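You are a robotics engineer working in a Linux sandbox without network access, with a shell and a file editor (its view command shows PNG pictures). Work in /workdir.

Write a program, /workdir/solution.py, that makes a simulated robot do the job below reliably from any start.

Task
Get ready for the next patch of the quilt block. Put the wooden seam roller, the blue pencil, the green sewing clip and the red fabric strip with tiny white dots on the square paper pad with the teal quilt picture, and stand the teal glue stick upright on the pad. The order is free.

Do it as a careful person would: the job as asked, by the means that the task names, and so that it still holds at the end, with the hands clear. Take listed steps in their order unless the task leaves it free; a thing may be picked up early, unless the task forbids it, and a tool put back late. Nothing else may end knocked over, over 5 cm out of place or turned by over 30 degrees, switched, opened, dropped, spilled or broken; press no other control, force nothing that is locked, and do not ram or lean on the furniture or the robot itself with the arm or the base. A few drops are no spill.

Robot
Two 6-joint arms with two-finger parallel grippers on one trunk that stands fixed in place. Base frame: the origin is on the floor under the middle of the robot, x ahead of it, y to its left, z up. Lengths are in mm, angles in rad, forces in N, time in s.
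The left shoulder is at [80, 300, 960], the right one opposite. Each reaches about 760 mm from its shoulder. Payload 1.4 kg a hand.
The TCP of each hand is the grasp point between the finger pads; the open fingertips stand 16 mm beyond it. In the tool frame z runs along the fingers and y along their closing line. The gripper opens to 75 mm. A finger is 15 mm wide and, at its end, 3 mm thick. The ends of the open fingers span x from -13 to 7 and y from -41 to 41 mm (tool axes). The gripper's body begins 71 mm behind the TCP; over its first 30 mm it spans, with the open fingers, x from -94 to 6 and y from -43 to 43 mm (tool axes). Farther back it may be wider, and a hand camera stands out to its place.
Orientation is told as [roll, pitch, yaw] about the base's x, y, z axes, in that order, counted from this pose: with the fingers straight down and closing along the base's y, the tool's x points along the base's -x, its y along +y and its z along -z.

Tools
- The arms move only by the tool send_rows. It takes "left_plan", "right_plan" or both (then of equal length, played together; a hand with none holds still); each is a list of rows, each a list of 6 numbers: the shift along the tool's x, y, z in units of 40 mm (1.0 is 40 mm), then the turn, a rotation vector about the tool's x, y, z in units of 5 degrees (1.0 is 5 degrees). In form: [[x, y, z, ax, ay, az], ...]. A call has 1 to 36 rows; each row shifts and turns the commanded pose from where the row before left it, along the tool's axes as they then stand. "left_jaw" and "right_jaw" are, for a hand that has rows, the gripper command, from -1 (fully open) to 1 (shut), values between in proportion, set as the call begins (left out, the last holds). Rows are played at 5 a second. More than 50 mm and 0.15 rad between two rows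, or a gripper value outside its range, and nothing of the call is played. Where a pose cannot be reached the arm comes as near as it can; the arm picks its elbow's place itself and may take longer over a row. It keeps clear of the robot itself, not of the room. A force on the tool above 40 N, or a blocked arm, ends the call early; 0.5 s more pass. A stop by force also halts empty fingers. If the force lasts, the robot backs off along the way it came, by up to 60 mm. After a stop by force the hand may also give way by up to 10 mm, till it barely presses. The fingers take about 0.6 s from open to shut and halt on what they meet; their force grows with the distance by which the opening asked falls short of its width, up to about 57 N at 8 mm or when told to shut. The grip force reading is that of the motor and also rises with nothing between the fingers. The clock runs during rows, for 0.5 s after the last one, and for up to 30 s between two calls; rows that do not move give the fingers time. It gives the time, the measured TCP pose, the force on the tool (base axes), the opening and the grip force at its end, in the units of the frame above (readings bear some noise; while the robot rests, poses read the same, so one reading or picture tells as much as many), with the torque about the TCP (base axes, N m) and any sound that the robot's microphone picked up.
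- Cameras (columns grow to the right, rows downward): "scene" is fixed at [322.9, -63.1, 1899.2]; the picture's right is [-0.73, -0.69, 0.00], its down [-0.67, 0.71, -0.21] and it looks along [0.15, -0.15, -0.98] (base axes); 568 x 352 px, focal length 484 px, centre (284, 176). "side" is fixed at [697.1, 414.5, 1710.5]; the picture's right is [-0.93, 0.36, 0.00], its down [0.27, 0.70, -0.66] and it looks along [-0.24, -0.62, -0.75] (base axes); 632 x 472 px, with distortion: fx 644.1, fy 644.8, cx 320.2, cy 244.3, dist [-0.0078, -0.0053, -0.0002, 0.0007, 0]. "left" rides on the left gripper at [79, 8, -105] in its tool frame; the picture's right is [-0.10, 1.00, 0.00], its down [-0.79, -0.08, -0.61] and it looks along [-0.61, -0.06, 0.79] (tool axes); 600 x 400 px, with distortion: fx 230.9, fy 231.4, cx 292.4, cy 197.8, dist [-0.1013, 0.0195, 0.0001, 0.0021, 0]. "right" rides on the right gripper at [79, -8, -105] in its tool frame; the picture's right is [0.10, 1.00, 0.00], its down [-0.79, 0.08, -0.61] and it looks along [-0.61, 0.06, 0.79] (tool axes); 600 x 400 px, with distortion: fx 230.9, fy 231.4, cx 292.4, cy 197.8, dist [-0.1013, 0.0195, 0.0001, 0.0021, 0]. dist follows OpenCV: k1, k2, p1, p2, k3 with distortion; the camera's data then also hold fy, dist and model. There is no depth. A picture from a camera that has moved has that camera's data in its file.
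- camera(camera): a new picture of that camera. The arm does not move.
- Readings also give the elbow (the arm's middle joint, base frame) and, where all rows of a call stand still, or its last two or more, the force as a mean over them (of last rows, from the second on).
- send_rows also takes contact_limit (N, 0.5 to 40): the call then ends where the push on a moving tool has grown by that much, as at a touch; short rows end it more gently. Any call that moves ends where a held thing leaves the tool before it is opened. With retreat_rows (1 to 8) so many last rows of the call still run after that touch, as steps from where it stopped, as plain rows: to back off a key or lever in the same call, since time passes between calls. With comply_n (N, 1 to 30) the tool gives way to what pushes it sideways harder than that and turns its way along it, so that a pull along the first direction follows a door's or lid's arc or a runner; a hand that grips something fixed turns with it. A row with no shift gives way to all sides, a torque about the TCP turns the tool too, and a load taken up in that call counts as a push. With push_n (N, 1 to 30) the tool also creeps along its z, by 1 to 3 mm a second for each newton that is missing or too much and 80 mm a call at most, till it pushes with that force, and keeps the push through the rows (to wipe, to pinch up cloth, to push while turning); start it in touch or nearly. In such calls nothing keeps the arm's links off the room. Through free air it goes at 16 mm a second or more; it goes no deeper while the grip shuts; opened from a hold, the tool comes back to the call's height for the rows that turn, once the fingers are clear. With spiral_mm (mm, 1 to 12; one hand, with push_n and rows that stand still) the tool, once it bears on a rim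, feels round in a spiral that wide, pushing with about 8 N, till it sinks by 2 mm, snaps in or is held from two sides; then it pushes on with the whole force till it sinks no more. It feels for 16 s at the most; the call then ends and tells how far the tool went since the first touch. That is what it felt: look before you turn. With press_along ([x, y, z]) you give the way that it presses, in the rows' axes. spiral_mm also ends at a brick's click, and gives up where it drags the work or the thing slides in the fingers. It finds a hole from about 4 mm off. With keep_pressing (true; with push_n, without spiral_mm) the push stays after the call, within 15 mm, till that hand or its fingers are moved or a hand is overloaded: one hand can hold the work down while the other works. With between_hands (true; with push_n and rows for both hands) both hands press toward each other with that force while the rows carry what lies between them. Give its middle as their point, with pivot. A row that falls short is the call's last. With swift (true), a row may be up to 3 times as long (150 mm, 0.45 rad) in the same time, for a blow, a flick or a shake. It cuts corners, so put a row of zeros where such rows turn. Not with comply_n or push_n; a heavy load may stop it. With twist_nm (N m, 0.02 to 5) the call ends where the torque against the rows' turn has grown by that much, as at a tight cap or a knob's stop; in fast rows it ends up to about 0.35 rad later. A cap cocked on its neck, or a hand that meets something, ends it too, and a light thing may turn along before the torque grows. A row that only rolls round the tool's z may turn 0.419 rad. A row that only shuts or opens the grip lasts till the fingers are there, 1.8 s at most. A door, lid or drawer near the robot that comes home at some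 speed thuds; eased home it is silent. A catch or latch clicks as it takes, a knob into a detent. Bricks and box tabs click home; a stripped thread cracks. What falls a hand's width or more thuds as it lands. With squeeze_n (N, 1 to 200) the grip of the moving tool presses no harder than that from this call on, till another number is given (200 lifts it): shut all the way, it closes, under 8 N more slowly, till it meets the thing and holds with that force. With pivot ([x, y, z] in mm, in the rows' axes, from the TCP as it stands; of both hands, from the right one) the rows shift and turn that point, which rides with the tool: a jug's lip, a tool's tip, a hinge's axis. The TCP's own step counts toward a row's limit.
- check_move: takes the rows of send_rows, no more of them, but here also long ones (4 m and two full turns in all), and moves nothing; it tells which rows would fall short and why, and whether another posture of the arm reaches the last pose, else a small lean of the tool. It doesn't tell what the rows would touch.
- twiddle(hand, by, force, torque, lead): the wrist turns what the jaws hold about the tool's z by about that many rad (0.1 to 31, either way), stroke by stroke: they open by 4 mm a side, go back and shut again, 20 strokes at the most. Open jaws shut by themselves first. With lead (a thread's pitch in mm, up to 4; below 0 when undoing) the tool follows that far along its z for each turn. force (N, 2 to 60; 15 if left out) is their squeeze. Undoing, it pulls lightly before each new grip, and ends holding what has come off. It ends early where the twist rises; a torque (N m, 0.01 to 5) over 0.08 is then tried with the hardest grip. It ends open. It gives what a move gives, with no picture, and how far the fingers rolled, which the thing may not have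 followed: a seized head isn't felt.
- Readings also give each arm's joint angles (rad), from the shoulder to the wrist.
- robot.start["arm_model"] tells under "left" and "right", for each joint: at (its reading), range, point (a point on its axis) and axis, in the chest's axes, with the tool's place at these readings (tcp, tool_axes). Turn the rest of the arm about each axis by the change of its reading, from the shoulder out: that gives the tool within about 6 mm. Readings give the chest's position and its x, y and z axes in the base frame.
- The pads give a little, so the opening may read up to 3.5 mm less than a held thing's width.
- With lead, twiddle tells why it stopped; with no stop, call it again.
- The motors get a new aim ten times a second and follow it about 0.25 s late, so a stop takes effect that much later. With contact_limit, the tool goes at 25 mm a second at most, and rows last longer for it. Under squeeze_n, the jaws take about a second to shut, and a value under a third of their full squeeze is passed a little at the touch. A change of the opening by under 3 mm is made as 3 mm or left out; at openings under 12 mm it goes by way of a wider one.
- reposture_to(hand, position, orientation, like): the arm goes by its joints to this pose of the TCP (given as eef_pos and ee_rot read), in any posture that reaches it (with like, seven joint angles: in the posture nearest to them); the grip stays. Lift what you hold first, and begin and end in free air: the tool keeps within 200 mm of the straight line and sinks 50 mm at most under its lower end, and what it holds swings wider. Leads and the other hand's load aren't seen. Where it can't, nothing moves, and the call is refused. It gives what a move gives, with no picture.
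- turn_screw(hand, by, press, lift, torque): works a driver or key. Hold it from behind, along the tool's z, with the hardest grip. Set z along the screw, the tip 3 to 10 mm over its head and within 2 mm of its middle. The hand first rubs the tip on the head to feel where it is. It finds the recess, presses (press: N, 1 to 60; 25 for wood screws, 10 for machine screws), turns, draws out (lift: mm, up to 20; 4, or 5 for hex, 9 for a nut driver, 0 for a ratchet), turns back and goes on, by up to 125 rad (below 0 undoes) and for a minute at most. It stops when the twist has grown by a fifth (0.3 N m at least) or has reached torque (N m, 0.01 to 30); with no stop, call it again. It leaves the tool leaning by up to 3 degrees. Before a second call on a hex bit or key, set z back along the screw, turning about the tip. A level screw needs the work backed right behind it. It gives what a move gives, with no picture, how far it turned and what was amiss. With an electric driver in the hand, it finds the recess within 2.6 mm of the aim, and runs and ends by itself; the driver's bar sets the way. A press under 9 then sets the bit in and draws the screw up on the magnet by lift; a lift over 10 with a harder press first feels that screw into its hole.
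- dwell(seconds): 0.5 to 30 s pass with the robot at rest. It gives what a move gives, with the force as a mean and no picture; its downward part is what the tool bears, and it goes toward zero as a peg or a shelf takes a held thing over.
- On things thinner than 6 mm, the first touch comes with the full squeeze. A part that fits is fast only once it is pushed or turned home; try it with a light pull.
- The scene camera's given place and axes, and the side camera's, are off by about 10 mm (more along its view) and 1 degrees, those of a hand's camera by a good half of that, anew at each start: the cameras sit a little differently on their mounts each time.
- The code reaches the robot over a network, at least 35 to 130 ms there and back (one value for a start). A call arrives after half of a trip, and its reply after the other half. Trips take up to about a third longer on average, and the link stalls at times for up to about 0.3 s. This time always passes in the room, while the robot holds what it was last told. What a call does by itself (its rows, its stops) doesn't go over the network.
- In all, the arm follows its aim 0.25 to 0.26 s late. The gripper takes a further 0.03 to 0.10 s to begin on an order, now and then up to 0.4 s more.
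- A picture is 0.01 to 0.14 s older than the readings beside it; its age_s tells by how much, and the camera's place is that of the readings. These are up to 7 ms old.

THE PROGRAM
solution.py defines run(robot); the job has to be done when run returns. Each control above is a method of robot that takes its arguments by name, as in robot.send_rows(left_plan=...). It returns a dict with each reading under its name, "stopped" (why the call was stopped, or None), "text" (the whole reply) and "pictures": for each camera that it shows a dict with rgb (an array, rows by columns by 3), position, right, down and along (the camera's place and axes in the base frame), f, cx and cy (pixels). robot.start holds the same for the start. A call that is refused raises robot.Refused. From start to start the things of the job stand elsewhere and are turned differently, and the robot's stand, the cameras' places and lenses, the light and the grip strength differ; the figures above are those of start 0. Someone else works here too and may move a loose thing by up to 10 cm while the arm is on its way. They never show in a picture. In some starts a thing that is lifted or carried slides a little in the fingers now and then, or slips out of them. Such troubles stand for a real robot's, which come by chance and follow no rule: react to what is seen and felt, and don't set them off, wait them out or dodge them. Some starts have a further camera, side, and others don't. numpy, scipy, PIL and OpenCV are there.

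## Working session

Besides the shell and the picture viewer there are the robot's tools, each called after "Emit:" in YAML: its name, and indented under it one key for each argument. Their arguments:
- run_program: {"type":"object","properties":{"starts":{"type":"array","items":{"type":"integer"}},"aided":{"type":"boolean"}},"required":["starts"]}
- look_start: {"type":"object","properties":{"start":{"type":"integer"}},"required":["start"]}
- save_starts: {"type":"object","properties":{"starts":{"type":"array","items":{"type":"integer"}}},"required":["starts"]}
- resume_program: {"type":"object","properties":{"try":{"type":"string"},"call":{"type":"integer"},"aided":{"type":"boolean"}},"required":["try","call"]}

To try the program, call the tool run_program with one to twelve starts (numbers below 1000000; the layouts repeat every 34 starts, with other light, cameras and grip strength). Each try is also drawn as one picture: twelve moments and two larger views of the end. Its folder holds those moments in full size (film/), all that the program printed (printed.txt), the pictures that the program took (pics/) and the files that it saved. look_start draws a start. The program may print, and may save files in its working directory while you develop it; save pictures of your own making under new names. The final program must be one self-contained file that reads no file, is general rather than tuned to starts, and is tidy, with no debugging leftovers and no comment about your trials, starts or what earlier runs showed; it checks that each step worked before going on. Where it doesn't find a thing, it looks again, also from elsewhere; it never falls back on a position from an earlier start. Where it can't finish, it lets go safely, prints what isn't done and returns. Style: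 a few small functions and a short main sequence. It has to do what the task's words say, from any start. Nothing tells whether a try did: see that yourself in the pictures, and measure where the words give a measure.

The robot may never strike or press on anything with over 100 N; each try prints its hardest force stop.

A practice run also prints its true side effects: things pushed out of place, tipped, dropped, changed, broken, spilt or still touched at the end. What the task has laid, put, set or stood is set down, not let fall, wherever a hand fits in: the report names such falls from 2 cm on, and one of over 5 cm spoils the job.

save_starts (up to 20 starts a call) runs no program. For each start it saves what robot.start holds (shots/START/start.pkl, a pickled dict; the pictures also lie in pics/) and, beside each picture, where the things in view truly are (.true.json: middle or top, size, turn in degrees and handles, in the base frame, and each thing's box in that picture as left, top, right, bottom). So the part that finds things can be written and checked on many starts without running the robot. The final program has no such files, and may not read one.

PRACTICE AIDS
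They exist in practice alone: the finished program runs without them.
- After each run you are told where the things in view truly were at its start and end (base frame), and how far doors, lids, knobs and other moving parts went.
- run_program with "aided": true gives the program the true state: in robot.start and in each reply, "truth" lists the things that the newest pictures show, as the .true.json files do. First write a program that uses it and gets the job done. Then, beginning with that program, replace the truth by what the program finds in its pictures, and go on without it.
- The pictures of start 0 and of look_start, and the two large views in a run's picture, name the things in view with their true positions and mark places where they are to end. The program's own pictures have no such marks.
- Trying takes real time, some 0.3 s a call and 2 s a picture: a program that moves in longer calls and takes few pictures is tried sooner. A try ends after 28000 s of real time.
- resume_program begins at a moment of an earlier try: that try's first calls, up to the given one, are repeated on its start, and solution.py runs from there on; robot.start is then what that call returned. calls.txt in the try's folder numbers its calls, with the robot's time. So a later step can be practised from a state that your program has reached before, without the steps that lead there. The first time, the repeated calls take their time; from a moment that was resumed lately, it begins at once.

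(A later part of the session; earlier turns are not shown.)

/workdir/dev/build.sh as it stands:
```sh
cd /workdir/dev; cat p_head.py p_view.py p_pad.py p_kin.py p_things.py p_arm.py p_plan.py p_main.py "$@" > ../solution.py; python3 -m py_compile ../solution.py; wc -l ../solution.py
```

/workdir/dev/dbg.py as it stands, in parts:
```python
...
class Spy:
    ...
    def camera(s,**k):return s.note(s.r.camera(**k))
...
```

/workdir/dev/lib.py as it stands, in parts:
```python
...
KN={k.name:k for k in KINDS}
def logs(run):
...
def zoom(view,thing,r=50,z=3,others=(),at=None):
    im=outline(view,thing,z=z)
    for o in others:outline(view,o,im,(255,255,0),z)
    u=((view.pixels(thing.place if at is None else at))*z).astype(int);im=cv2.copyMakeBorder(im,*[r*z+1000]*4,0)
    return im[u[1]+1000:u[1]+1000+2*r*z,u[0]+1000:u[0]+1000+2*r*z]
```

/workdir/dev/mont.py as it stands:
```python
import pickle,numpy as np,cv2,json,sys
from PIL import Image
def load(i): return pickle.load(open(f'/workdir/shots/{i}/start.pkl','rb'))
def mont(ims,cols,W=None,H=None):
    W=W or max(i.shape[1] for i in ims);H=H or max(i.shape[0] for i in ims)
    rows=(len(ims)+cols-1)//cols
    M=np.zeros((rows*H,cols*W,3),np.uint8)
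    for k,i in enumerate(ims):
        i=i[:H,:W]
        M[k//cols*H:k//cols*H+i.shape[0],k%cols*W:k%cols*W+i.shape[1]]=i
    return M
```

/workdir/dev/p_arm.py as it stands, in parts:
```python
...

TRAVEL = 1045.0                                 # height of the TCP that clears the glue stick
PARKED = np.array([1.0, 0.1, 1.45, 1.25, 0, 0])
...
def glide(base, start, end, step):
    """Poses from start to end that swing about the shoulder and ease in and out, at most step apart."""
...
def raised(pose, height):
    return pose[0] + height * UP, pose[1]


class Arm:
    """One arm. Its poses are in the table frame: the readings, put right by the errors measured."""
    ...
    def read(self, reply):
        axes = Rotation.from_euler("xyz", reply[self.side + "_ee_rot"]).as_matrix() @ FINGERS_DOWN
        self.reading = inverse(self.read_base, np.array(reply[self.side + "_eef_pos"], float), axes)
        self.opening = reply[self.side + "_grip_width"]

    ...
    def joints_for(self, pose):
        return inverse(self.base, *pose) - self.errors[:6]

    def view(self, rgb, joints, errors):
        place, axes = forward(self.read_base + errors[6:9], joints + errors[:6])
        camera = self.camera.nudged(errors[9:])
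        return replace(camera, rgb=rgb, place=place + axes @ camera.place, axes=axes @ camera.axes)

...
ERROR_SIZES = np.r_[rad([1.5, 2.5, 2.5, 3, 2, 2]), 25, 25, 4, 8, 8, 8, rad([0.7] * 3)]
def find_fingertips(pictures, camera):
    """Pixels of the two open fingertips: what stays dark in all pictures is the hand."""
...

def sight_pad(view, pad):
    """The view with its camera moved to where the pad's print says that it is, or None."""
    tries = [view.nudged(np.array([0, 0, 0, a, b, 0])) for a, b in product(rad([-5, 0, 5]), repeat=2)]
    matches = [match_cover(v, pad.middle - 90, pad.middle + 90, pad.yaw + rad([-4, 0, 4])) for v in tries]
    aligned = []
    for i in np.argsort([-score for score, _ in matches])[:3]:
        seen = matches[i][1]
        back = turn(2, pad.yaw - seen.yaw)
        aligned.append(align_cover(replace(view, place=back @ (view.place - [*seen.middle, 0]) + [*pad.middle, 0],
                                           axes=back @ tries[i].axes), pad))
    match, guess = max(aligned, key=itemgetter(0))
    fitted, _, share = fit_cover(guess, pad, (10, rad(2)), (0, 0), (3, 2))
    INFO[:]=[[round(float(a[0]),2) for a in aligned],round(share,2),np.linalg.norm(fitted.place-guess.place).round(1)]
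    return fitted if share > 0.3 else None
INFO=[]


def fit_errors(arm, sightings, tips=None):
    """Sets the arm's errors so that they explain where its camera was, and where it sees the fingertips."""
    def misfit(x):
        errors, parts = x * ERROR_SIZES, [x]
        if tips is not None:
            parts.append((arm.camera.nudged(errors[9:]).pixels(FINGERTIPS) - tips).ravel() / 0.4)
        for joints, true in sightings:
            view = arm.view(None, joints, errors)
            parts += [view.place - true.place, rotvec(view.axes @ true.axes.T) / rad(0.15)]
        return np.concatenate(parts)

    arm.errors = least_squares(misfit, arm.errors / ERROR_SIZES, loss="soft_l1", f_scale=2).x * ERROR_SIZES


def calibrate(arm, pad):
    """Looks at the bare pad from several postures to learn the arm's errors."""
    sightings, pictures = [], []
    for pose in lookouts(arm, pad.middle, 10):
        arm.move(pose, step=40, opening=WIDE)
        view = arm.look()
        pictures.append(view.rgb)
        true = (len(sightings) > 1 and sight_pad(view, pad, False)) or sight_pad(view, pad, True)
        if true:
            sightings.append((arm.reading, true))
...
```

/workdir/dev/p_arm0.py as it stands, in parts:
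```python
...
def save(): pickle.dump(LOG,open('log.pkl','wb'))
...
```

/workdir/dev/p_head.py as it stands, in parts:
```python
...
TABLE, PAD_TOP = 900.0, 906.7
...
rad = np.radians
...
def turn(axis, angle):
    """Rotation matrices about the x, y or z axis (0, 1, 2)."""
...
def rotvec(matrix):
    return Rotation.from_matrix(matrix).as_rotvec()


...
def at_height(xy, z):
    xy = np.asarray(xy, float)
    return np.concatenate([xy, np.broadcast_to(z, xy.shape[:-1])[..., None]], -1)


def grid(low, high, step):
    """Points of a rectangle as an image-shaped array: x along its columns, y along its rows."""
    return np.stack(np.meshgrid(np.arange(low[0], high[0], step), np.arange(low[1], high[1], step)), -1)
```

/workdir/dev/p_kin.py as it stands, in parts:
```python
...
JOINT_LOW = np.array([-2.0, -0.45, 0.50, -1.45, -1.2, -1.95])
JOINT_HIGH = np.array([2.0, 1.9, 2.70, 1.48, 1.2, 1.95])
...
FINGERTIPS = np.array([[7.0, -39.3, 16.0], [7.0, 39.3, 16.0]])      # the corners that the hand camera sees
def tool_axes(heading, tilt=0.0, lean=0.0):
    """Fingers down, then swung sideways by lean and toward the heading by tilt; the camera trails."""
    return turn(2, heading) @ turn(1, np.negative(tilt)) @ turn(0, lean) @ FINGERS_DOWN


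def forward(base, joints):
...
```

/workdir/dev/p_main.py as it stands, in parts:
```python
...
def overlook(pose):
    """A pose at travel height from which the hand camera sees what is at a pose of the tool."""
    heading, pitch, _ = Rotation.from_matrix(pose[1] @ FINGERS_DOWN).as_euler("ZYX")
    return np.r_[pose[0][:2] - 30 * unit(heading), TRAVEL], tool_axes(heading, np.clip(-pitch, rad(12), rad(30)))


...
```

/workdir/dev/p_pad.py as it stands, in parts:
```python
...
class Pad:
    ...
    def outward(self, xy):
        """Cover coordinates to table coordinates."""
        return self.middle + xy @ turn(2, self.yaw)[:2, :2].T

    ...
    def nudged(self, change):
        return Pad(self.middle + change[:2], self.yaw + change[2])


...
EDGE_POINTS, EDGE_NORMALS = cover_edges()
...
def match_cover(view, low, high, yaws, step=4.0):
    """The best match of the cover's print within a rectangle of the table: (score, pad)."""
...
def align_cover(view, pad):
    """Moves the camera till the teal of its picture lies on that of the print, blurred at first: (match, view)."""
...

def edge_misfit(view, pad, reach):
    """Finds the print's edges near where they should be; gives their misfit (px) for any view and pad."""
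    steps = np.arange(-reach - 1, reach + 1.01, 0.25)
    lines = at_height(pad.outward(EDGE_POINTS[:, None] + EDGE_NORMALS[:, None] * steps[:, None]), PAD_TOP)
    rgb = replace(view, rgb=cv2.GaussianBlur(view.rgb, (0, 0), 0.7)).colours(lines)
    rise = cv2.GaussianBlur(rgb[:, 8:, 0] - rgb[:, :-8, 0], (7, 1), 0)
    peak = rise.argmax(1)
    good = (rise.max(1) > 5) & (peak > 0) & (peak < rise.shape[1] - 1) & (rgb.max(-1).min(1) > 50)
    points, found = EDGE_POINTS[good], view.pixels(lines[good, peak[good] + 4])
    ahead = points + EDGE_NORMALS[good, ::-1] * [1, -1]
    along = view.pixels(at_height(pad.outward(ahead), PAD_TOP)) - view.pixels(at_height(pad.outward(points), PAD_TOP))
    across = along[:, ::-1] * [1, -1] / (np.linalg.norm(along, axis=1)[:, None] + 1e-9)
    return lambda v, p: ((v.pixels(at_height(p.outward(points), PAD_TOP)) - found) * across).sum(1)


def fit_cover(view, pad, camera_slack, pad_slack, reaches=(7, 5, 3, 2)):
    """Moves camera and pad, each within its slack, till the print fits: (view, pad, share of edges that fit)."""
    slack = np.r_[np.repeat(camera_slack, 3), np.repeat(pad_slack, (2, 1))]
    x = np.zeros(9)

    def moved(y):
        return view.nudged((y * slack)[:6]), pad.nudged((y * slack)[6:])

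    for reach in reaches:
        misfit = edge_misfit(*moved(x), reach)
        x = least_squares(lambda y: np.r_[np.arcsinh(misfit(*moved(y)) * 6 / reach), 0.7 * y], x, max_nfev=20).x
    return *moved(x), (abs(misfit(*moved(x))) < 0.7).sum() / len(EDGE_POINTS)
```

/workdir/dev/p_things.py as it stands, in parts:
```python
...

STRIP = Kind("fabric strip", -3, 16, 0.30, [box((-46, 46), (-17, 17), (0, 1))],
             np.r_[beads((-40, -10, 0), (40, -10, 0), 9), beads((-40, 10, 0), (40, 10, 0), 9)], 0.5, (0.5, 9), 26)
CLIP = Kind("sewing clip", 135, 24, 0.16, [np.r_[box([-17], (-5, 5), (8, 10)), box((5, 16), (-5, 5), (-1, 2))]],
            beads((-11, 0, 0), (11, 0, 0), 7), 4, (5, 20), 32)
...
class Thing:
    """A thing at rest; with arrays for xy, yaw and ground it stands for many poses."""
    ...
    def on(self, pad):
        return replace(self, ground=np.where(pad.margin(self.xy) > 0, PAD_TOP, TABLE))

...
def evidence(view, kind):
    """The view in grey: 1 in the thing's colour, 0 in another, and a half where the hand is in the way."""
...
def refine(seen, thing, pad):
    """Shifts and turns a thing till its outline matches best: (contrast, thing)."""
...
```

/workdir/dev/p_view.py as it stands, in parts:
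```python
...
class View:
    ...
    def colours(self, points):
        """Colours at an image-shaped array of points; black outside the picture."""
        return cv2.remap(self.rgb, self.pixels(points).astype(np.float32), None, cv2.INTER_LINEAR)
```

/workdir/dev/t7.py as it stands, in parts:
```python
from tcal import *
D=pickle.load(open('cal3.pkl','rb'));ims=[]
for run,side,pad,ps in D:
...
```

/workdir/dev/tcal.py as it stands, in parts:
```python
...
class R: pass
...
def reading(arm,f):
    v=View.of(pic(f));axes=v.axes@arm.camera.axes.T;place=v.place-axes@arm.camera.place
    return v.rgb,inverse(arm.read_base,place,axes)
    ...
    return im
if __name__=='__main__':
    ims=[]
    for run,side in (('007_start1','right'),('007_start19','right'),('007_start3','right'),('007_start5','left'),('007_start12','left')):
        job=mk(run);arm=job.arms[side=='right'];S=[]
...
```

View /workdir/dev/z.png

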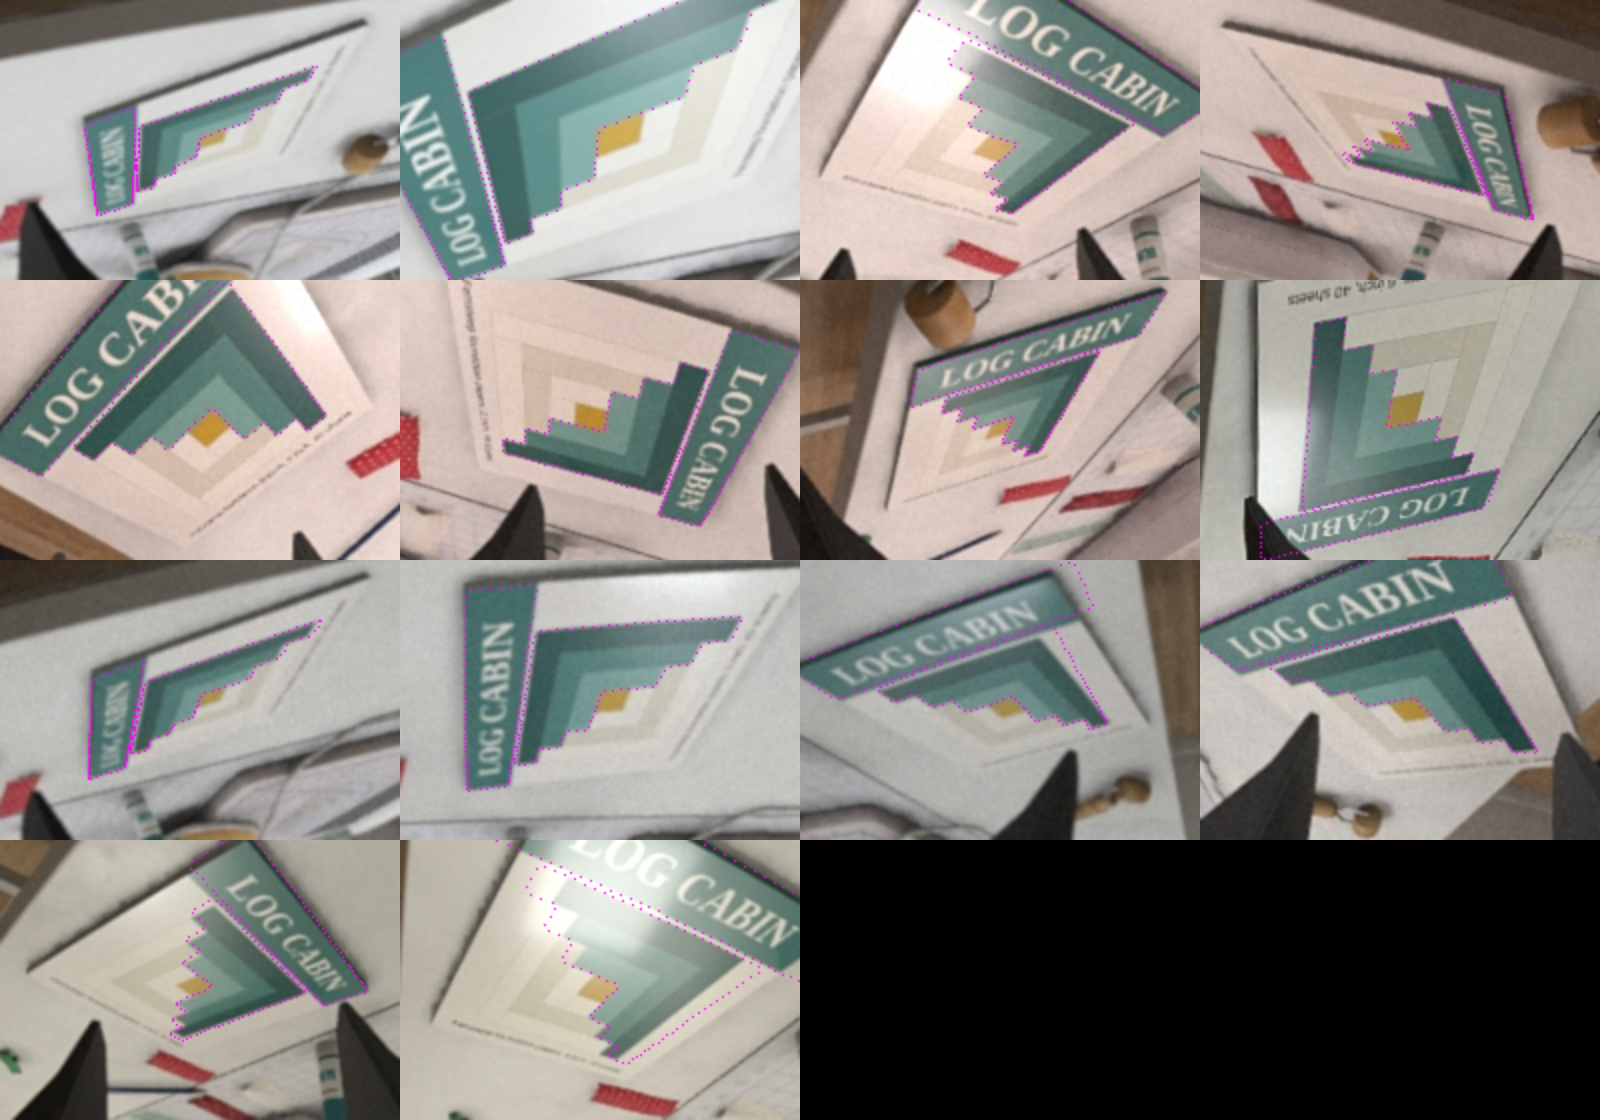

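```bash
cd /workdir/dev; cat > t8.py <<'EOF'
from tcal import *
D=pickle.load(open('cal3.pkl','rb'));ims=[]
for run,side,pad,ps in D:
    if (run,side) not in(('007_start1','right'),('007_start12','left'),('007_start19','right')):continue
    r=R();r.start=load(int(run.split('start')[1]));arm=Arm(r,side);pad=Pad(**pad)
    print(arm.camera.lens.ravel(),arm.camera.dist*100)
    for rgb,j in ps:
        v=arm.view(rgb.astype(np.float32),j,arm.errors);t=sight_pad(v,pad);out=[]
        for k in range(8):
            t2,_,sh=fit_cover(t,pad,(30,rad(5)),(0,0),(4 if k<4 else 3,));out.append('%.2f(%.0f)'%(sh,np.linalg.norm(t2.place-t.place)));t=t2
        m=edge_misfit(t,pad,3)(t,pad)
        print(run,side,*out,len(m),len(EDGE_POINTS),np.percentile(m,[10,25,50,75,90]))
        sp=grid((-110,-110),(110,110),.6);im=t.colours(at_height(pad.outward(sp),PAD_TOP)).astype(np.uint8)
        for u in (EDGE_POINTS+110)/.6:cv2.circle(im,tuple(np.round(u).astype(int)),1,(255,0,255),-1)
        ims.append(im)
Image.fromarray(mont(ims[:15],5)).save('z.png')
EOF
time python3 t8.py
```

```text
[230.9   0.  292.4   0.  231.4 197.8   0.    0.    1. ] [-10.13   1.95   0.01   0.21   0.  ]
007_start1 right 0.48(3) 0.59(19) 0.68(10) 0.68(4) 0.68(1) 0.67(1) 0.69(0) 0.67(0) 141 180 [-0.2   0.    0.14  0.47  0.89]
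007_start1 right 0.75(4) 0.78(0) 0.77(1) 0.78(1) 0.77(1) 0.74(2) 0.77(2) 0.75(2) 160 180 [-0.35 -0.18  0.    0.3   1.02]
007_start1 right 0.48(3) 0.49(0) 0.49(0) 0.49(0) 0.51(2) 0.51(2) 0.51(0) 0.49(1) 99 180 [-0.28  0.    0.    0.29  0.59]
007_start1 right 0.94(1) 0.96(0) 0.94(0) 0.96(0) 0.94(0) 0.96(0) 0.95(0) 0.94(0) 180 180 [-0.33 -0.22  0.    0.21  0.57]
007_start1 right 0.43(4) 0.46(3) 0.47(4) 0.51(3) 0.48(4) 0.48(1) 0.48(1) 0.47(1) 101 180 [-0.61 -0.29  0.    0.27  0.45]Traceback (most recent call last):
  File "/workdir/dev/t8.py", line 10, in <module>
    t2,_,sh=fit_cover(t,pad,(30,rad(5)),(0,0),(4 if k<4 else 3,));out.append('%.2f(%.0f)'%(sh,np.linalg.norm(t2.place-t.place)));t=t2
            ~~~~~~~~~^^^^^^^^^^^^^^^^^^^^^^^^^^^^^^^^^^^^^^^^^^^^
  File "<string>", line 121, in fit_cover
  File "<string>", line 118, in moved
AttributeError: 'NoneType' object has no attribute 'nudged'

real	0m2.619s
user	0m2.695s
sys	0m0.124s
```

View /workdir/dev/z.png

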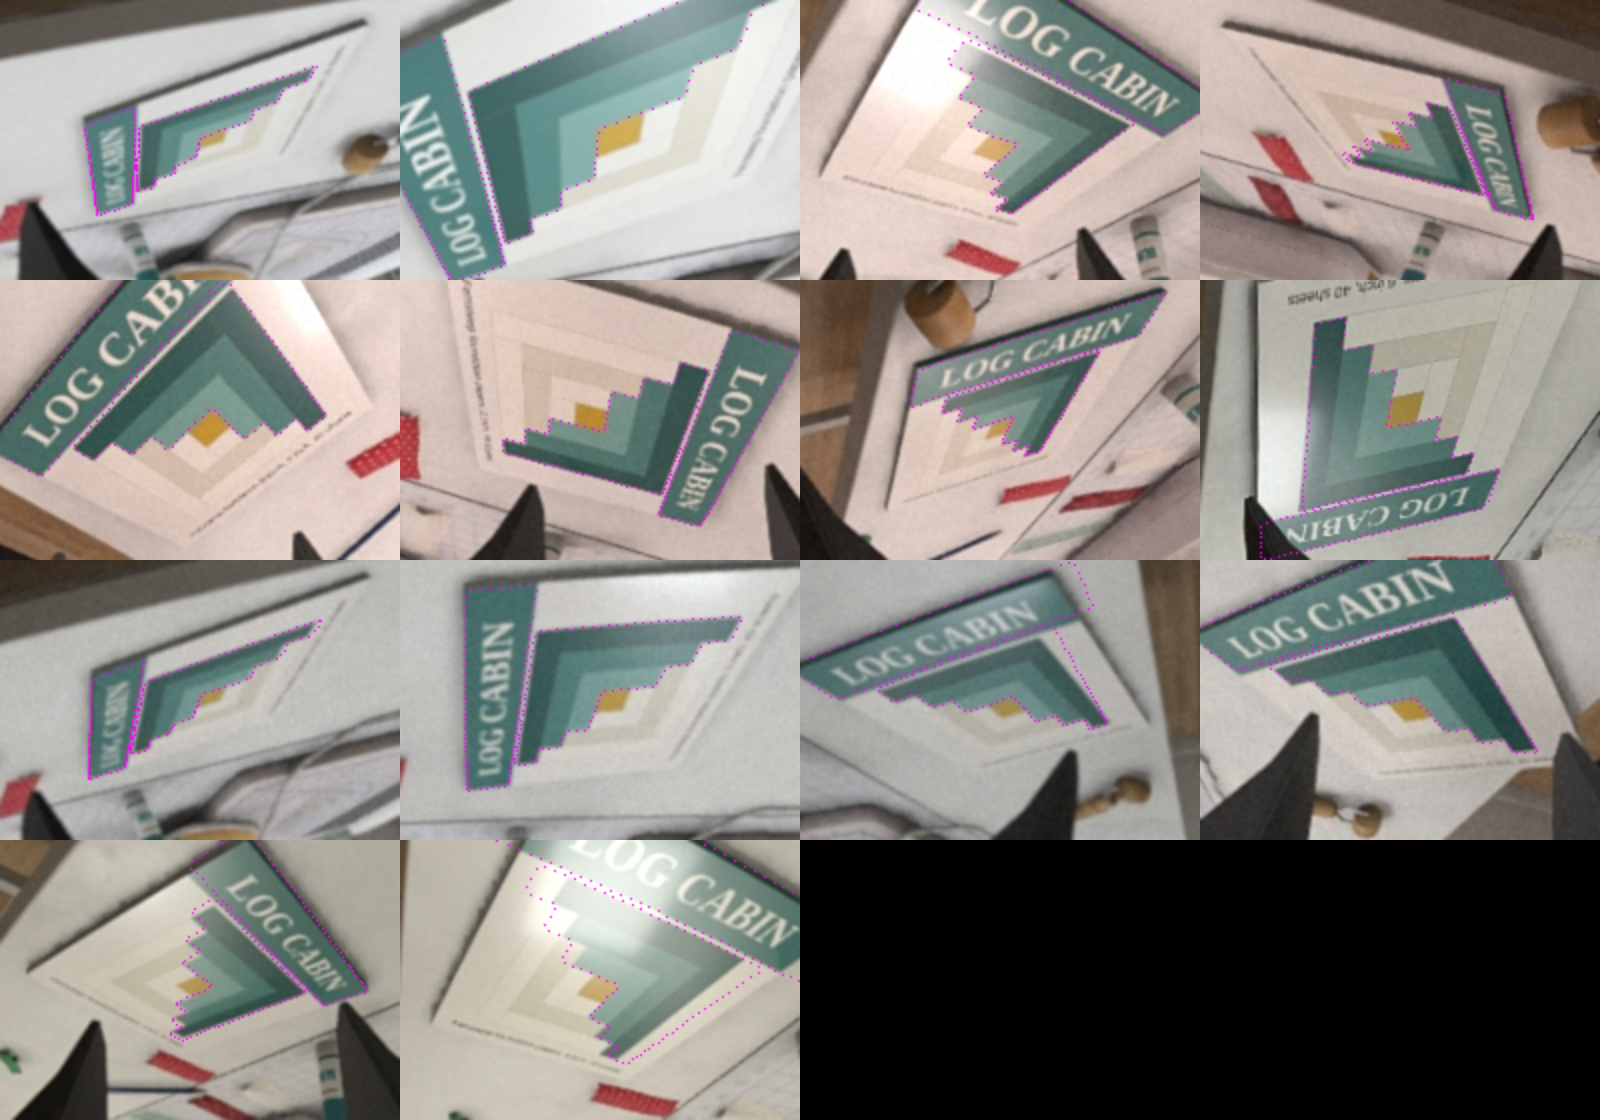

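```bash
cd /workdir/dev; python3 - <<'EOF'
s=open('p_pad.py').read()
old=s[s.index('def edge_misfit'):]
new='''def edge_misfit(view, pad, reach):
    """Finds the print's edges within reach (px) of where they should be; gives their misfit for any view and pad."""
    def pixels(v, p, points):
        return v.pixels(at_height(p.outward(points), PAD_TOP))

    middle = pixels(view, pad, EDGE_POINTS)
    along = pixels(view, pad, EDGE_POINTS + EDGE_NORMALS[:, ::-1] * [1, -1]) - middle
    across = along[:, ::-1] * [1, -1] / (np.linalg.norm(along, axis=1)[:, None] + 1e-9)
    across *= np.sign((across * (pixels(view, pad, EDGE_POINTS + EDGE_NORMALS) - middle)).sum(1))[:, None]
    lines = middle[:, None] + across[:, None] * np.arange(-reach - 1, reach + 1.01, 0.125)[:, None]
    rgb = cv2.remap(cv2.GaussianBlur(view.rgb, (0, 0), 0.7), lines.astype(np.float32), None, cv2.INTER_CUBIC)
    warmth = rgb @ np.array(MIX, np.float32)
    rise = cv2.GaussianBlur(warmth[:, 16:] - warmth[:, :-16], (9, 1), 0)
    peak = rise.argmax(1)
    good = (rise.max(1) > 6) & (peak > 0) & (peak < rise.shape[1] - 1) & (rgb.max(-1).min(1) > 45)
    found = lines[good, peak[good] + 8]
    return lambda v, p=pad: ((pixels(v, p, EDGE_POINTS[good]) - found) * across[good]).sum(1)
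MIX=[1,0,0]


def fit_cover(view, pad, camera_slack, pad_slack):
    """Moves camera and pad, each within its slack, till the print fits: (view, pad, share of edges that fit)."""
    slack = np.r_[np.repeat(camera_slack, 3), np.repeat(pad_slack, (2, 1))]
    x = np.zeros(9)

    def moved(y):
        return view.nudged((y * slack)[:6]), pad.nudged((y * slack)[6:])

    for reach in (3, 2, 1.5):
        misfit = edge_misfit(*moved(x), reach)
        x = least_squares(lambda y: np.r_[np.arcsinh(misfit(*moved(y)) * 4 / reach), 0.7 * y], x, max_nfev=20).x
    return *moved(x), (abs(misfit(*moved(x))) < 0.7).sum() / len(EDGE_POINTS)


'''
open('p_pad.py','w').write(s.replace(old,new))
s=open('p_arm.py').read()
old=s[s.index('def sight_pad'):]
new='''def sight_pad(view, pad):
    """The view with its camera moved to about where the pad's print says that it is, or None."""
    tries = [view.nudged(np.array([0, 0, 0, a, b, 0])) for a, b in product(rad([-5, 0, 5]), repeat=2)]
    matches = [match_cover(v, pad.middle - 90, pad.middle + 90, pad.yaw + rad([-4, 0, 4])) for v in tries]
    best = 0.8, None
    for i in np.argsort([-score for score, _ in matches])[:2]:
        seen = matches[i][1]
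        back = turn(2, pad.yaw - seen.yaw)
        guess = replace(view, place=back @ (view.place - [*seen.middle, 0]) + [*pad.middle, 0],
                        axes=back @ tries[i].axes)
        best = max(best, align_cover(guess, pad), key=itemgetter(0))
    return best[1]


def fit_errors(arm, pad, sightings, tips):
    """Sets the arm's errors so that they explain where the camera sees the print and the fingertips.

    Each posture may stray a little from them. Gives the share of the print's edges that then fit.
    """
    def views(x):
        return [arm.view(seen.rgb, joints, x[:15] * ERROR_SIZES).nudged(stray * STRAY_SIZES)
                for (joints, seen), stray in zip(sightings, x[15:].reshape(-1, 6))]

    def misfit(x, pad_misfits, scale):
        off_tips = arm.camera.nudged((x[:15] * ERROR_SIZES)[9:]).pixels(FINGERTIPS) - tips
        return np.r_[x, np.arcsinh(off_tips.ravel() / 0.8) * 2,
                     np.arcsinh(np.concatenate([f(view) for f, view in zip(pad_misfits, views(x))]) / scale) * GAIN]

    marks = at_height(pad.outward(EDGE_POINTS[::12]), PAD_TOP)
    misfits = [lambda view, seen=seen: (view.pixels(marks) - seen.pixels(marks)).ravel() for _, seen in sightings]
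    x = least_squares(misfit, np.zeros(15 + 6 * len(sightings)), args=(misfits, 2), max_nfev=15).x
    for reach in REACHES:
        misfits = [edge_misfit(view, pad, reach) for view in views(x)]
        x = least_squares(misfit, x, args=(misfits, reach / 4), max_nfev=8).x
    arm.errors = x[:15] * ERROR_SIZES
    INFO[:]=[x[15:].reshape(-1,6),views(x)]
    return [(abs(f(view)) < 0.7).sum() / len(EDGE_POINTS) for f, view in zip(misfits, views(x))]
INFO=[];GAIN=.7;REACHES=(4,3,2);STRAY_SIZES=np.repeat([1,rad(.2)],3)


def calibrate(arm, pad):
    pass


'''
open('p_arm.py','w').write(s.replace(old,new))
EOF
cat > t9.py <<'EOF'
from tcal import *
import sys
D=pickle.load(open('cal3.pkl','rb'))
if not os.path.exists('cal4.pkl'):
    E=[]
    for run,side,pad,ps in D:
        r=R();r.start=load(int(run.split('start')[1]));arm=Arm(r,side);P=Pad(**pad);S=[]
        for rgb,j in ps:
            t=sight_pad(arm.view(rgb.astype(np.float32),j,arm.errors),P);S.append(t and (t.place,t.axes))
        # logged hand finds of things still on the table
        L=[l for l in logs(run) if l['tag']=='find' and not l['scene'] and l['true'] and l['got']];F=[]
        for f in sorted(glob.glob(f'/workdir/runs/{run}/pics/*{side}.png')):
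            rgb,j=reading(arm,f)
            for l in L:
                if np.array_equal(l['view'].rgb,rgb):F.append((f,j,l['kind'],l['true'][:2],l['got'].upright))
        E.append((S,F))
    pickle.dump(E,open('cal4.pkl','wb'))
E=pickle.load(open('cal4.pkl','rb'))
def test(verbose=False):
    allE=[];sh=[];st=[]
    for (run,side,pad,ps),(S,F) in zip(D,E):
        r=R();r.start=load(int(run.split('start')[1]));arm=Arm(r,side);pad=Pad(**pad);t0=time.time()
        sg=[(j,replace(arm.camera,rgb=rgb.astype(np.float32),place=s[0],axes=s[1])) for (rgb,j),s in zip(ps,S) if s]
        shares=fit_errors(arm,pad,sg,find_fingertips([p[0].astype(np.float32) for p in ps],arm.camera));dt=time.time()-t0
        es=[]
        for f,j,k,(xy,yaw),up in F:
            if k not in('sewing clip','fabric strip'):continue
            v=arm.view(np.array(Image.open(f).convert('RGB'),np.float32),j,arm.errors)
            sc,t=refine(evidence(v,KN[k]),Thing(KN[k],xy,yaw,up).on(pad),pad);es.append(np.linalg.norm(t.xy-xy))
        allE+=es[:8];sh+=shares;st.append((INFO[0]**2).mean()**.5)
        if verbose:print(run[4:],side[0],len(sg),np.array(shares),'stray %.1f'%st[-1],np.degrees(arm.errors[:6]).round(1),arm.errors[6:12].round(),'%.1fs'%dt,'err',np.percentile(es,[50,100]).round() if es else '')
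    print('ALL',np.percentile(allE,[50,75,90,100]),'share',np.percentile(sh,[0,10,50]),'stray',np.mean(st).round(2))
if __name__=='__main__':
    test(True)
    for MIX in([1,0,-.6],[1,0,-1]):print(MIX);test()
EOF
time python3 t9.py
```

```text
start16 l 6 [0.89 0.98 0.83 0.92 0.72 1.  ] stray 0.9 [-0.5  1.1  0.1  5.1 -0.4  2.1] [12. 14.  1. -3. -2. 15.] 1.4s err 
start16 r 6 [0.96 0.8  0.96 1.   0.81 0.74] stray 0.5 [-0.1  0.2  0.3  1.7 -1.6 -0.6] [-6.  7.  2.  4. -2. -6.] 1.3s err [2. 3.]
start0 l 6 [0.81 0.78 0.97 0.91 0.8  0.97] stray 0.3 [ 0.8  0.   0.6 -0.7 -1.1 -0.4] [-14.  -7.   3.  -0.   5.   4.] 1.3s err 
start0 r 6 [0.91 0.97 0.87 0.99 0.99 0.88] stray 0.4 [ 0.3 -0.3  1.   2.5  1.9  1.2] [  9. -13.  -0.   8.   8.   3.] 1.4s err [3. 5.]
start1 l 6 [0.96 0.98 0.91 0.86 0.77 0.96] stray 0.5 [ 0.8  0.5 -0.1  0.1 -0.6  0.2] [-21. -25.   3.  -1.   7.   4.] 1.5s err [4. 7.]
start1 r 6 [0.66 0.71 0.59 0.97 0.51 0.69] stray 0.6 [-0.5 -0.2  0.2 -0.4 -1.7 -0.5] [-27. -18.  -1.  -1.  -3.   3.] 1.4s err 
start12 l 6 [0.76 0.69 0.61 0.76 0.96 0.67] stray 0.4 [-0.2 -0.1 -0.2 -1.2  0.8  0.1] [-23.  -9.  -0.   6.   6.  -5.] 1.4s err 
start12 r 6 [0.88 0.96 0.78 0.82 0.78 0.86] stray 0.6 [-0.9  0.3  0.2  1.9  0.2  5.5] [-11.  -4.   0.   1.  -4.   3.] 1.3s err [2. 5.]
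start19 l 6 [0.91 0.97 0.88 0.91 0.71 0.91] stray 0.6 [ 1.5 -0.1  0.5  1.4 -1.5 -0.6] [26. -0.  2.  1.  5. -5.] 1.3s err [4. 6.]
start19 r 6 [0.62 0.59 0.59 0.74 0.61 0.64] stray 0.6 [ 0.8  0.5 -0.3  0.8 -1.3 -1.2] [28. -2. -2.  4. -3.  9.] 1.3s err [7. 7.]
start2 l 6 [0.83 0.84 0.9  0.94 0.9  0.99] stray 0.5 [ 0.7  0.2  0.5 -0.6  0.2  1.1] [-10.  -7.   4.   2.  -1.   4.] 1.1s err [3. 4.]
start2 r 6 [0.73 0.74 0.96 0.77 0.79 0.73] stray 0.4 [ 0.8 -0.1  0.8  1.9 -1.4  1.5] [ 6. -4. -0. -1.  0.  5.] 1.2s err 
start3 l 6 [0.97 1.   0.96 0.83 0.95 0.96] stray 0.6 [ 1.6  0.6 -0.9  0.6 -2.2  2.7] [  8. -10.   1.  -1.   1.   9.] 1.3s err [3. 4.]
start3 r 6 [0.91 0.82 0.75 0.98 0.76 0.86] stray 0.6 [ 0.4  0.   1.3  3.3 -2.6  1.9] [26. -5. -1. -3. -5. -3.] 1.4s err 
start5 l 6 [0.74 0.83 0.69 0.76 0.88 0.67] stray 0.5 [ 0.6 -0.1  0.2 -0.  -1.1 -0.2] [ 9.  6. -2.  4. -8. -2.] 1.4s err 
start5 r 6 [0.88 0.81 0.93 0.89 0.92 0.66] stray 0.5 [-0.2 -0.2  0.7  2.  -0.8  1.3] [18.  9.  2.  8. -4. -2.] 1.2s err [2. 5.]
start7 l 6 [0.76 0.81 0.76 0.73 0.93 0.84] stray 0.5 [ 0.5  0.1 -0.2  0.1 -1.6 -2.3] [ 2. 22.  1.  5. -3. -6.] 1.4s err [3. 4.]
start7 r 6 [0.78 0.77 0.82 0.96 0.86 0.77] stray 0.4 [-0.   0.2  0.1  0.5 -1.4  0.8] [ 2. 23.  3.  6.  3.  1.] 1.1s err [1. 4.]
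ALL [3.   4.3  6.16 7.28] share [0.51 0.67 0.84] stray 0.53
[1, 0, -0.6]
ALL [3.   4.3  6.16 7.28] share [0.51 0.67 0.84] stray 0.53
[1, 0, -1]
ALL [3.   4.3  6.16 7.28] share [0.51 0.67 0.84] stray 0.53
real	1m43.858s
user	2m53.760s
sys	0m0.398s
```

```bash
cd /workdir/dev; cat > t10.py <<'EOF'
from t9 import *
import lib
for m in([1,0,-.5],[1,0,-1]):lib.MIX=m;print(m);test()
lib.MIX=[1,0,0];lib.GAIN=.4;test()
EOF
export OMP_NUM_THREADS=1 OPENBLAS_NUM_THREADS=1; time python3 t10.py
```

```text
[1, 0, -0.5]
ALL [3.   4.26 6.08 7.07] share [0.56 0.66 0.83] stray 0.53
[1, 0, -1]
ALL [3.05 4.2  5.1  7.07] share [0.53 0.62 0.79] stray 0.56
ALL [2.91 4.21 7.   8.25] share [0.22 0.66 0.83] stray 0.36
real	1m25.569s
user	1m24.828s
sys	0m0.552s
```

```bash
cd /workdir/dev; cat /workdir/runs/007_start3/printed.txt | tail -20; cat > t11.py <<'EOF'
from tcal import *
r=R();r.start=load(3);arm=Arm(r,'left')
arm.errors=np.r_[rad([1.5,.7,-.4,.1,-2.1,2.7]),8.3,-9.2,2.4,0,0,0,0,0,0]
for hd in(89,-91):
    pose=(np.array([467,193,915.]),tool_axes(rad(hd),rad(40)))
    print(hd,arm.joints_for(pose),arm.joints_for(raised(pose,55)),arm.joints_for(overlook(pose)))
    path=arm.joints_for(glide(arm.base,raised(pose,55),overlook(pose),30));print(path)
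    excess = path[:, 2] - np.clip(path[:, 2], JOINT_LOW[2], JOINT_HIGH[2])
    path = np.clip(path + excess[:, None] * [0, 0.5, -1, 0.5, 0, 0], JOINT_LOW, JOINT_HIGH)
    pl,ax=forward(arm.read_base,np.vstack([arm.joints_for(raised(pose,55)),path]));print(np.linalg.norm(np.diff(pl,axis=0),axis=1),np.linalg.norm(rotvec(np.swapaxes(ax[:-1], 1, 2) @ ax[1:]),axis=1))
EOF
python3 t11.py
```

```text
  File "solution.py", line 954, in work
    transfer(job, move)
    ~~~~~~~~^^^^^^^^^^^
  File "solution.py", line 935, in transfer
    arm.move(overlook(pose), opening=WIDE)
    ~~~~~~~~^^^^^^^^^^^^^^^^^^^^^^^^^^^^^^
  File "solution.py", line 528, in move
    return self.play([*path, path[-1]], opening)
           ~~~~~~~~~^^^^^^^^^^^^^^^^^^^^^^^^^^^^
  File "solution.py", line 514, in play
    reply = self.robot.send_rows(**{self.side + "_plan": part.tolist()}, **jaw)
  File "solution.py", line 981, in send_rows
    o=s.note(s.r.send_rows(**k));ST['reply']=o
             ~~~~~~~~~~~~~^^^^^
           ~~~~~~~~~~~~^^
Refused: row 3 steps farther than a row can; nothing moved
89 [-0.43  0.75  1.1   1.59  0.67  2.02] [-0.43  0.78  0.84  1.83  0.67  2.02] [-0.44  0.92  0.25  2.19  0.52  1.97]
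[[-0.43  0.79  0.78  1.86  0.66  2.01]
 [-0.43  0.83  0.61  1.97  0.62  2.  ]
 [-0.44  0.96  0.25  2.17  0.57  1.98]
 [-0.44  0.93  0.25  2.18  0.53  1.97]
 [-0.44  0.92  0.25  2.19  0.52  1.97]]
[86.42 39.17 33.09 17.45  6.5 ] [0.35 0.13 0.12 0.05 0.02]
-91 [-0.09  0.5   1.49  1.1  -0.66 -1.56] [-0.09  0.48  1.3   1.31 -0.66 -1.56] [-0.08  0.59  0.78  1.74 -0.49 -1.57]
[[-0.09  0.49  1.26  1.35 -0.64 -1.56]
 [-0.09  0.5   1.16  1.45 -0.6  -1.57]
 [-0.08  0.53  1.01  1.57 -0.55 -1.57]
 [-0.08  0.57  0.85  1.69 -0.5  -1.57]
 [-0.08  0.59  0.78  1.74 -0.49 -1.57]]
[ 7.83 20.49 34.6  36.82 15.66] [0.02 0.04 0.11 0.12 0.05]
```

```bash
cd /workdir/runs; grep -n -B1 -A1 STOP 00[5678]*/dbg.txt | cut -c1-330 | head -60; grep -h 'touch err' 007*/dbg.txt | awk '{print}' | sed 's/.*touch err//' | head -70
```

```text
008_start19/dbg.txt-15- 133.7   touch err [ 5.4 -1.9  2.9] lag [-11.3   2.7 -17.8] w 1.6
008_start19/dbg.txt:16: 135.1    STOP None ["left hand out of reach, approached as far as the arm can: row 1 (row 1: the arm can't take that pose from this posture; short by 0.0 mm and 0.052 rad)"]
008_start19/dbg.txt-17- 138.1   find#7 hand strip: [558.1  73.8]  174 c0.79 m-116
--
008_start19/dbg.txt-46- 339.0   touch err [-0.7 -1.2  2.9] lag [  4.8   0.2 -17.5] w 1.6
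008_start19/dbg.txt:47: 340.5    STOP None ["left hand out of reach, approached as far as the arm can: row 1 (row 1: the arm can't take that pose from this posture; short by 0.0 mm and 0.052 rad)"]
008_start19/dbg.txt-48- 343.5   find#21 hand strip: [565.2  94.3] -178 c0.76 m-91
 [5.5 0.5 2.5] lag [4.1 2.2 4.1] w 26.0
 [2.1 1.8 1.1] lag [ 1.4  1.3 -0. ] w 1.5
 [ 0.2 -0.3 -0.4] lag [1.3 1.7 7.7] w 32.3
 [ 0.1 -0.1  1.9] lag [0.8 1.3 3.7] w 11.3
 [ 0.4  0.  -0.1] lag [ 0.2 -0.8 -0.4] w 27.9
 [1.3 1.  3. ] lag [0.2 0.6 7.4] w 5.3
 [-0.   0.2  4.5] lag [-0.7 -1.4  2.8] w 49.8
 [2.1 0.5 2.6] lag [-3.1  1.7 -0.1] w 26.7
 [ 1.1 -0.1  1.2] lag [-1.6 -0.3  2.9] w 21.3
 [ 5.1 -1.6  2.1] lag [ 3.8 -2.   3. ] w 25.8
 [ 0.8 -0.2 -0.6] lag [ 1.5 -1.9  7.3] w 1.4
 [ 1.3 -0.6  1.9] lag [ 1.4  0.9 -3.3] w 31.5
 [ 1.3 -0.2 -0.1] lag [ 0.1 -2.9  7.2] w 11.2
 [0.3 0.  2.6] lag [0.1 0.9 0.4] w 27.4
 [ 1.1 -0.  -1.6] lag [-0.2 -1.4  7. ] w 5.3
 [-0.2  0.   3.6] lag [-2.6  2.8  3.7] w 49.8
 [ 0.2 -0.   0.8] lag [-0.5  1.7  6.9] w 25.3
 [ 2.  -0.2 -1.9] lag [0.1 1.7 6.1] w 22.5
 [ 3.5 -0.1  0. ] lag [2.3 2.8 4.7] w 25.9
 [ 2.5 -0.2 -0.1] lag [1.7 1.2 2.7] w 25.6
 [ 6.6  0.4 -0. ] lag [ 6.9  2.5 13.8] w 25.9
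 [ 3.  -0.5  0. ] lag [1.6 1.2 2.7] w 25.9
 [3.1 0.4 0.2] lag [1.4 2.1 2.9] w 25.9
 [2.9 0.  0.3] lag [0.7 1.8 3.8] w 25.9
 [1.6 1.1 0.1] lag [0.9 2.1 4.2] w 25.6
 [-0.2  0.1 -0. ] lag [-0.1 -0.9  7.3] w 31.7
 [0.7 0.8 0. ] lag [ 0.2 -0.6  7.1] w 11.2
 [ 0.3 -0.5 -0.7] lag [ 0.  -1.5  8. ] w 27.4
 [0.6 0.3 1.2] lag [ 0.4 -0.4  9.8] w 5.4
 [ 0.7 -0.3  2.9] lag [-1.3 -0.6  2.4] w 50.0
 [ 0.7  0.2 -1.7] lag [-2.3  0.5  3.8] w 27.0
 [ 1.5 -0.2 -3.7] lag [-1.2 -0.8  6. ] w 22.7
 [ 4.8 -2.6  4.3] lag [ 2.6 -3.9  5.5] w 26.3
 [ 4.5 -0.7  4.5] lag [ 2.7 -2.8  5.3] w 25.9
 [0.1 0.3 0.7] lag [-0.3 -1.3  4.7] w 1.6
 [-0.2 -0.2  5.6] lag [-0.2  0.6  7.4] w 32.6
 [ 0.2  0.7 -1. ] lag [-0.6 -1.  -1.5] w 11.3
 [-0.2  1.   6.9] lag [-1.4 -1.1  4.7] w 27.9
 [-0.1 -0.4 -2.8] lag [-0.1 -1.   2. ] w 5.2
 [0.5 0.9 1.3] lag [-0.  -0.2  9.3] w 49.9
 [-0.2 -0.6 -0.2] lag [-0.2  0.   4.6] w 27.0
 [ 0.8 -0.9 -4.3] lag [ 0.2 -0.9  3.6] w 22.7
 [ 2.9 -0.6  2.5] lag [ 2.1 -2.4  1.7] w 26.0
 [ 2.6  0.7 -0.7] lag [2.8 1.5 8.6] w 1.6
 [ 1.  -0.4  1.5] lag [0.4 1.5 3.3] w 32.0
 [ 0.4  0.6 -0.3] lag [ 1.1 -1.7  8.5] w 11.2
 [0.9 0.1 1.7] lag [-1.5 -0.9  1.5] w 28.1
 [0.8 0.6 1.4] lag [-1.5 -0.   2.1] w 5.2
 [0.3 0.1 2.8] lag [-0.3  0.4 12.6] w 28.1
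 [1.8 0.  2.8] lag [ 0.5 -1.6  7.5] w 5.2
 [-0.6 -0.8  4.1] lag [-0.1  0.2 12.4] w 49.9
 [ 0.7 -0.1  0.6] lag [-0.7  1.9  0.8] w 26.8
 [0.6 0.  0. ] lag [-2.1  2.3 -2.2] w 22.6
 [ 4.9 -3.8  2.6] lag [ 4.1 -4.2  6.3] w 26.1
 [ 4.1 -2.8  2.4] lag [ 2.7 -3.2  4.6] w 26.1
 [ 6.8 -5.3  2.3] lag [ 5.4 -6.1  7.2] w 26.1
 [ 3.1 -3.   2.5] lag [ 1.9 -3.7  3. ] w 26.1
 [ 3.  -2.2  2.4] lag [ 2.7 -2.7  1.9] w 26.1
 [ 1.  -0.6 -2.8] lag [ 1.1 -2.9  9.7] w 1.6
 [ 4.5 -0.1  1.6] lag [ 5.5 -2.3  5.8] w 26.0
 [3.2 2.1 0.4] lag [ 3.1 -3.   1.5] w 1.8
 [-0.4  0.7  0.9] lag [0.9 1.7 8.7] w 32.2
 [ 0.7 -0.2  1.2] lag [ 1.   0.1 10.3] w 32.0
 [ 1.2  1.4 -0.2] lag [ 0.1 -2.2  5.7] w 11.2
 [0.5 0.7 0.4] lag [-0.9 -2.6 -2.4] w 27.8
 [2.3 1.  0.4] lag [ 2.8 -0.4  9.3] w 6.0
 [ 0.7 -0.4  1. ] lag [-0.6 -3.1  0.3] w 50.0
 [ 1.  -1.3  3.4] lag [1.6 1.2 6.1] w 26.8
 [0.1 0.3 0.3] lag [-0.9 -1.7  4.6] w 21.8
 [5.9 2.2 1.7] lag [4.5 3.5 4.6] w 26.1
```

```bash
cd /workdir/dev; sed -i 's/np.array(MIX, np.float32)/np.float32([1, 0, -0.5])/; /^MIX=/d' p_pad.py; cat > t12.py <<'EOF'
from lib import *
ims=[]
for run in('007_start0','007_start1','007_start2','007_start5','007_start7','007_start19'):
    for l in logs(run):
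        if l['tag']=='find' and l['kind']=='glue stick' and l['got']:
            tr=replace(l['got'],xy=l['true'][0]);ims.append(zoom(l['view'],l['got'],r=80,z=2,others=[tr],at=tr.place))
print(l['truth']['glue stick'],l['truth'].get('glue stick cap'))
Image.fromarray(mont(ims[:18],6)).save('z.png')
EOF
python3 t12.py
```

```text
{'name': 'glue stick', 'centre': [389.0, 174.0, 947.0], 'size': [25.0, 25.0, 80.0], 'yaw': -84.0, 'tilt': 0, 'foot_top_z': [907.0, 987.0]} {'name': 'glue stick cap', 'centre': [389.0, 174.0, 987.0], 'size': [25.0, 24.0, 35.0], 'yaw': -84.0, 'tilt': 0, 'foot_top_z': [969.0, 1004.0]}
```

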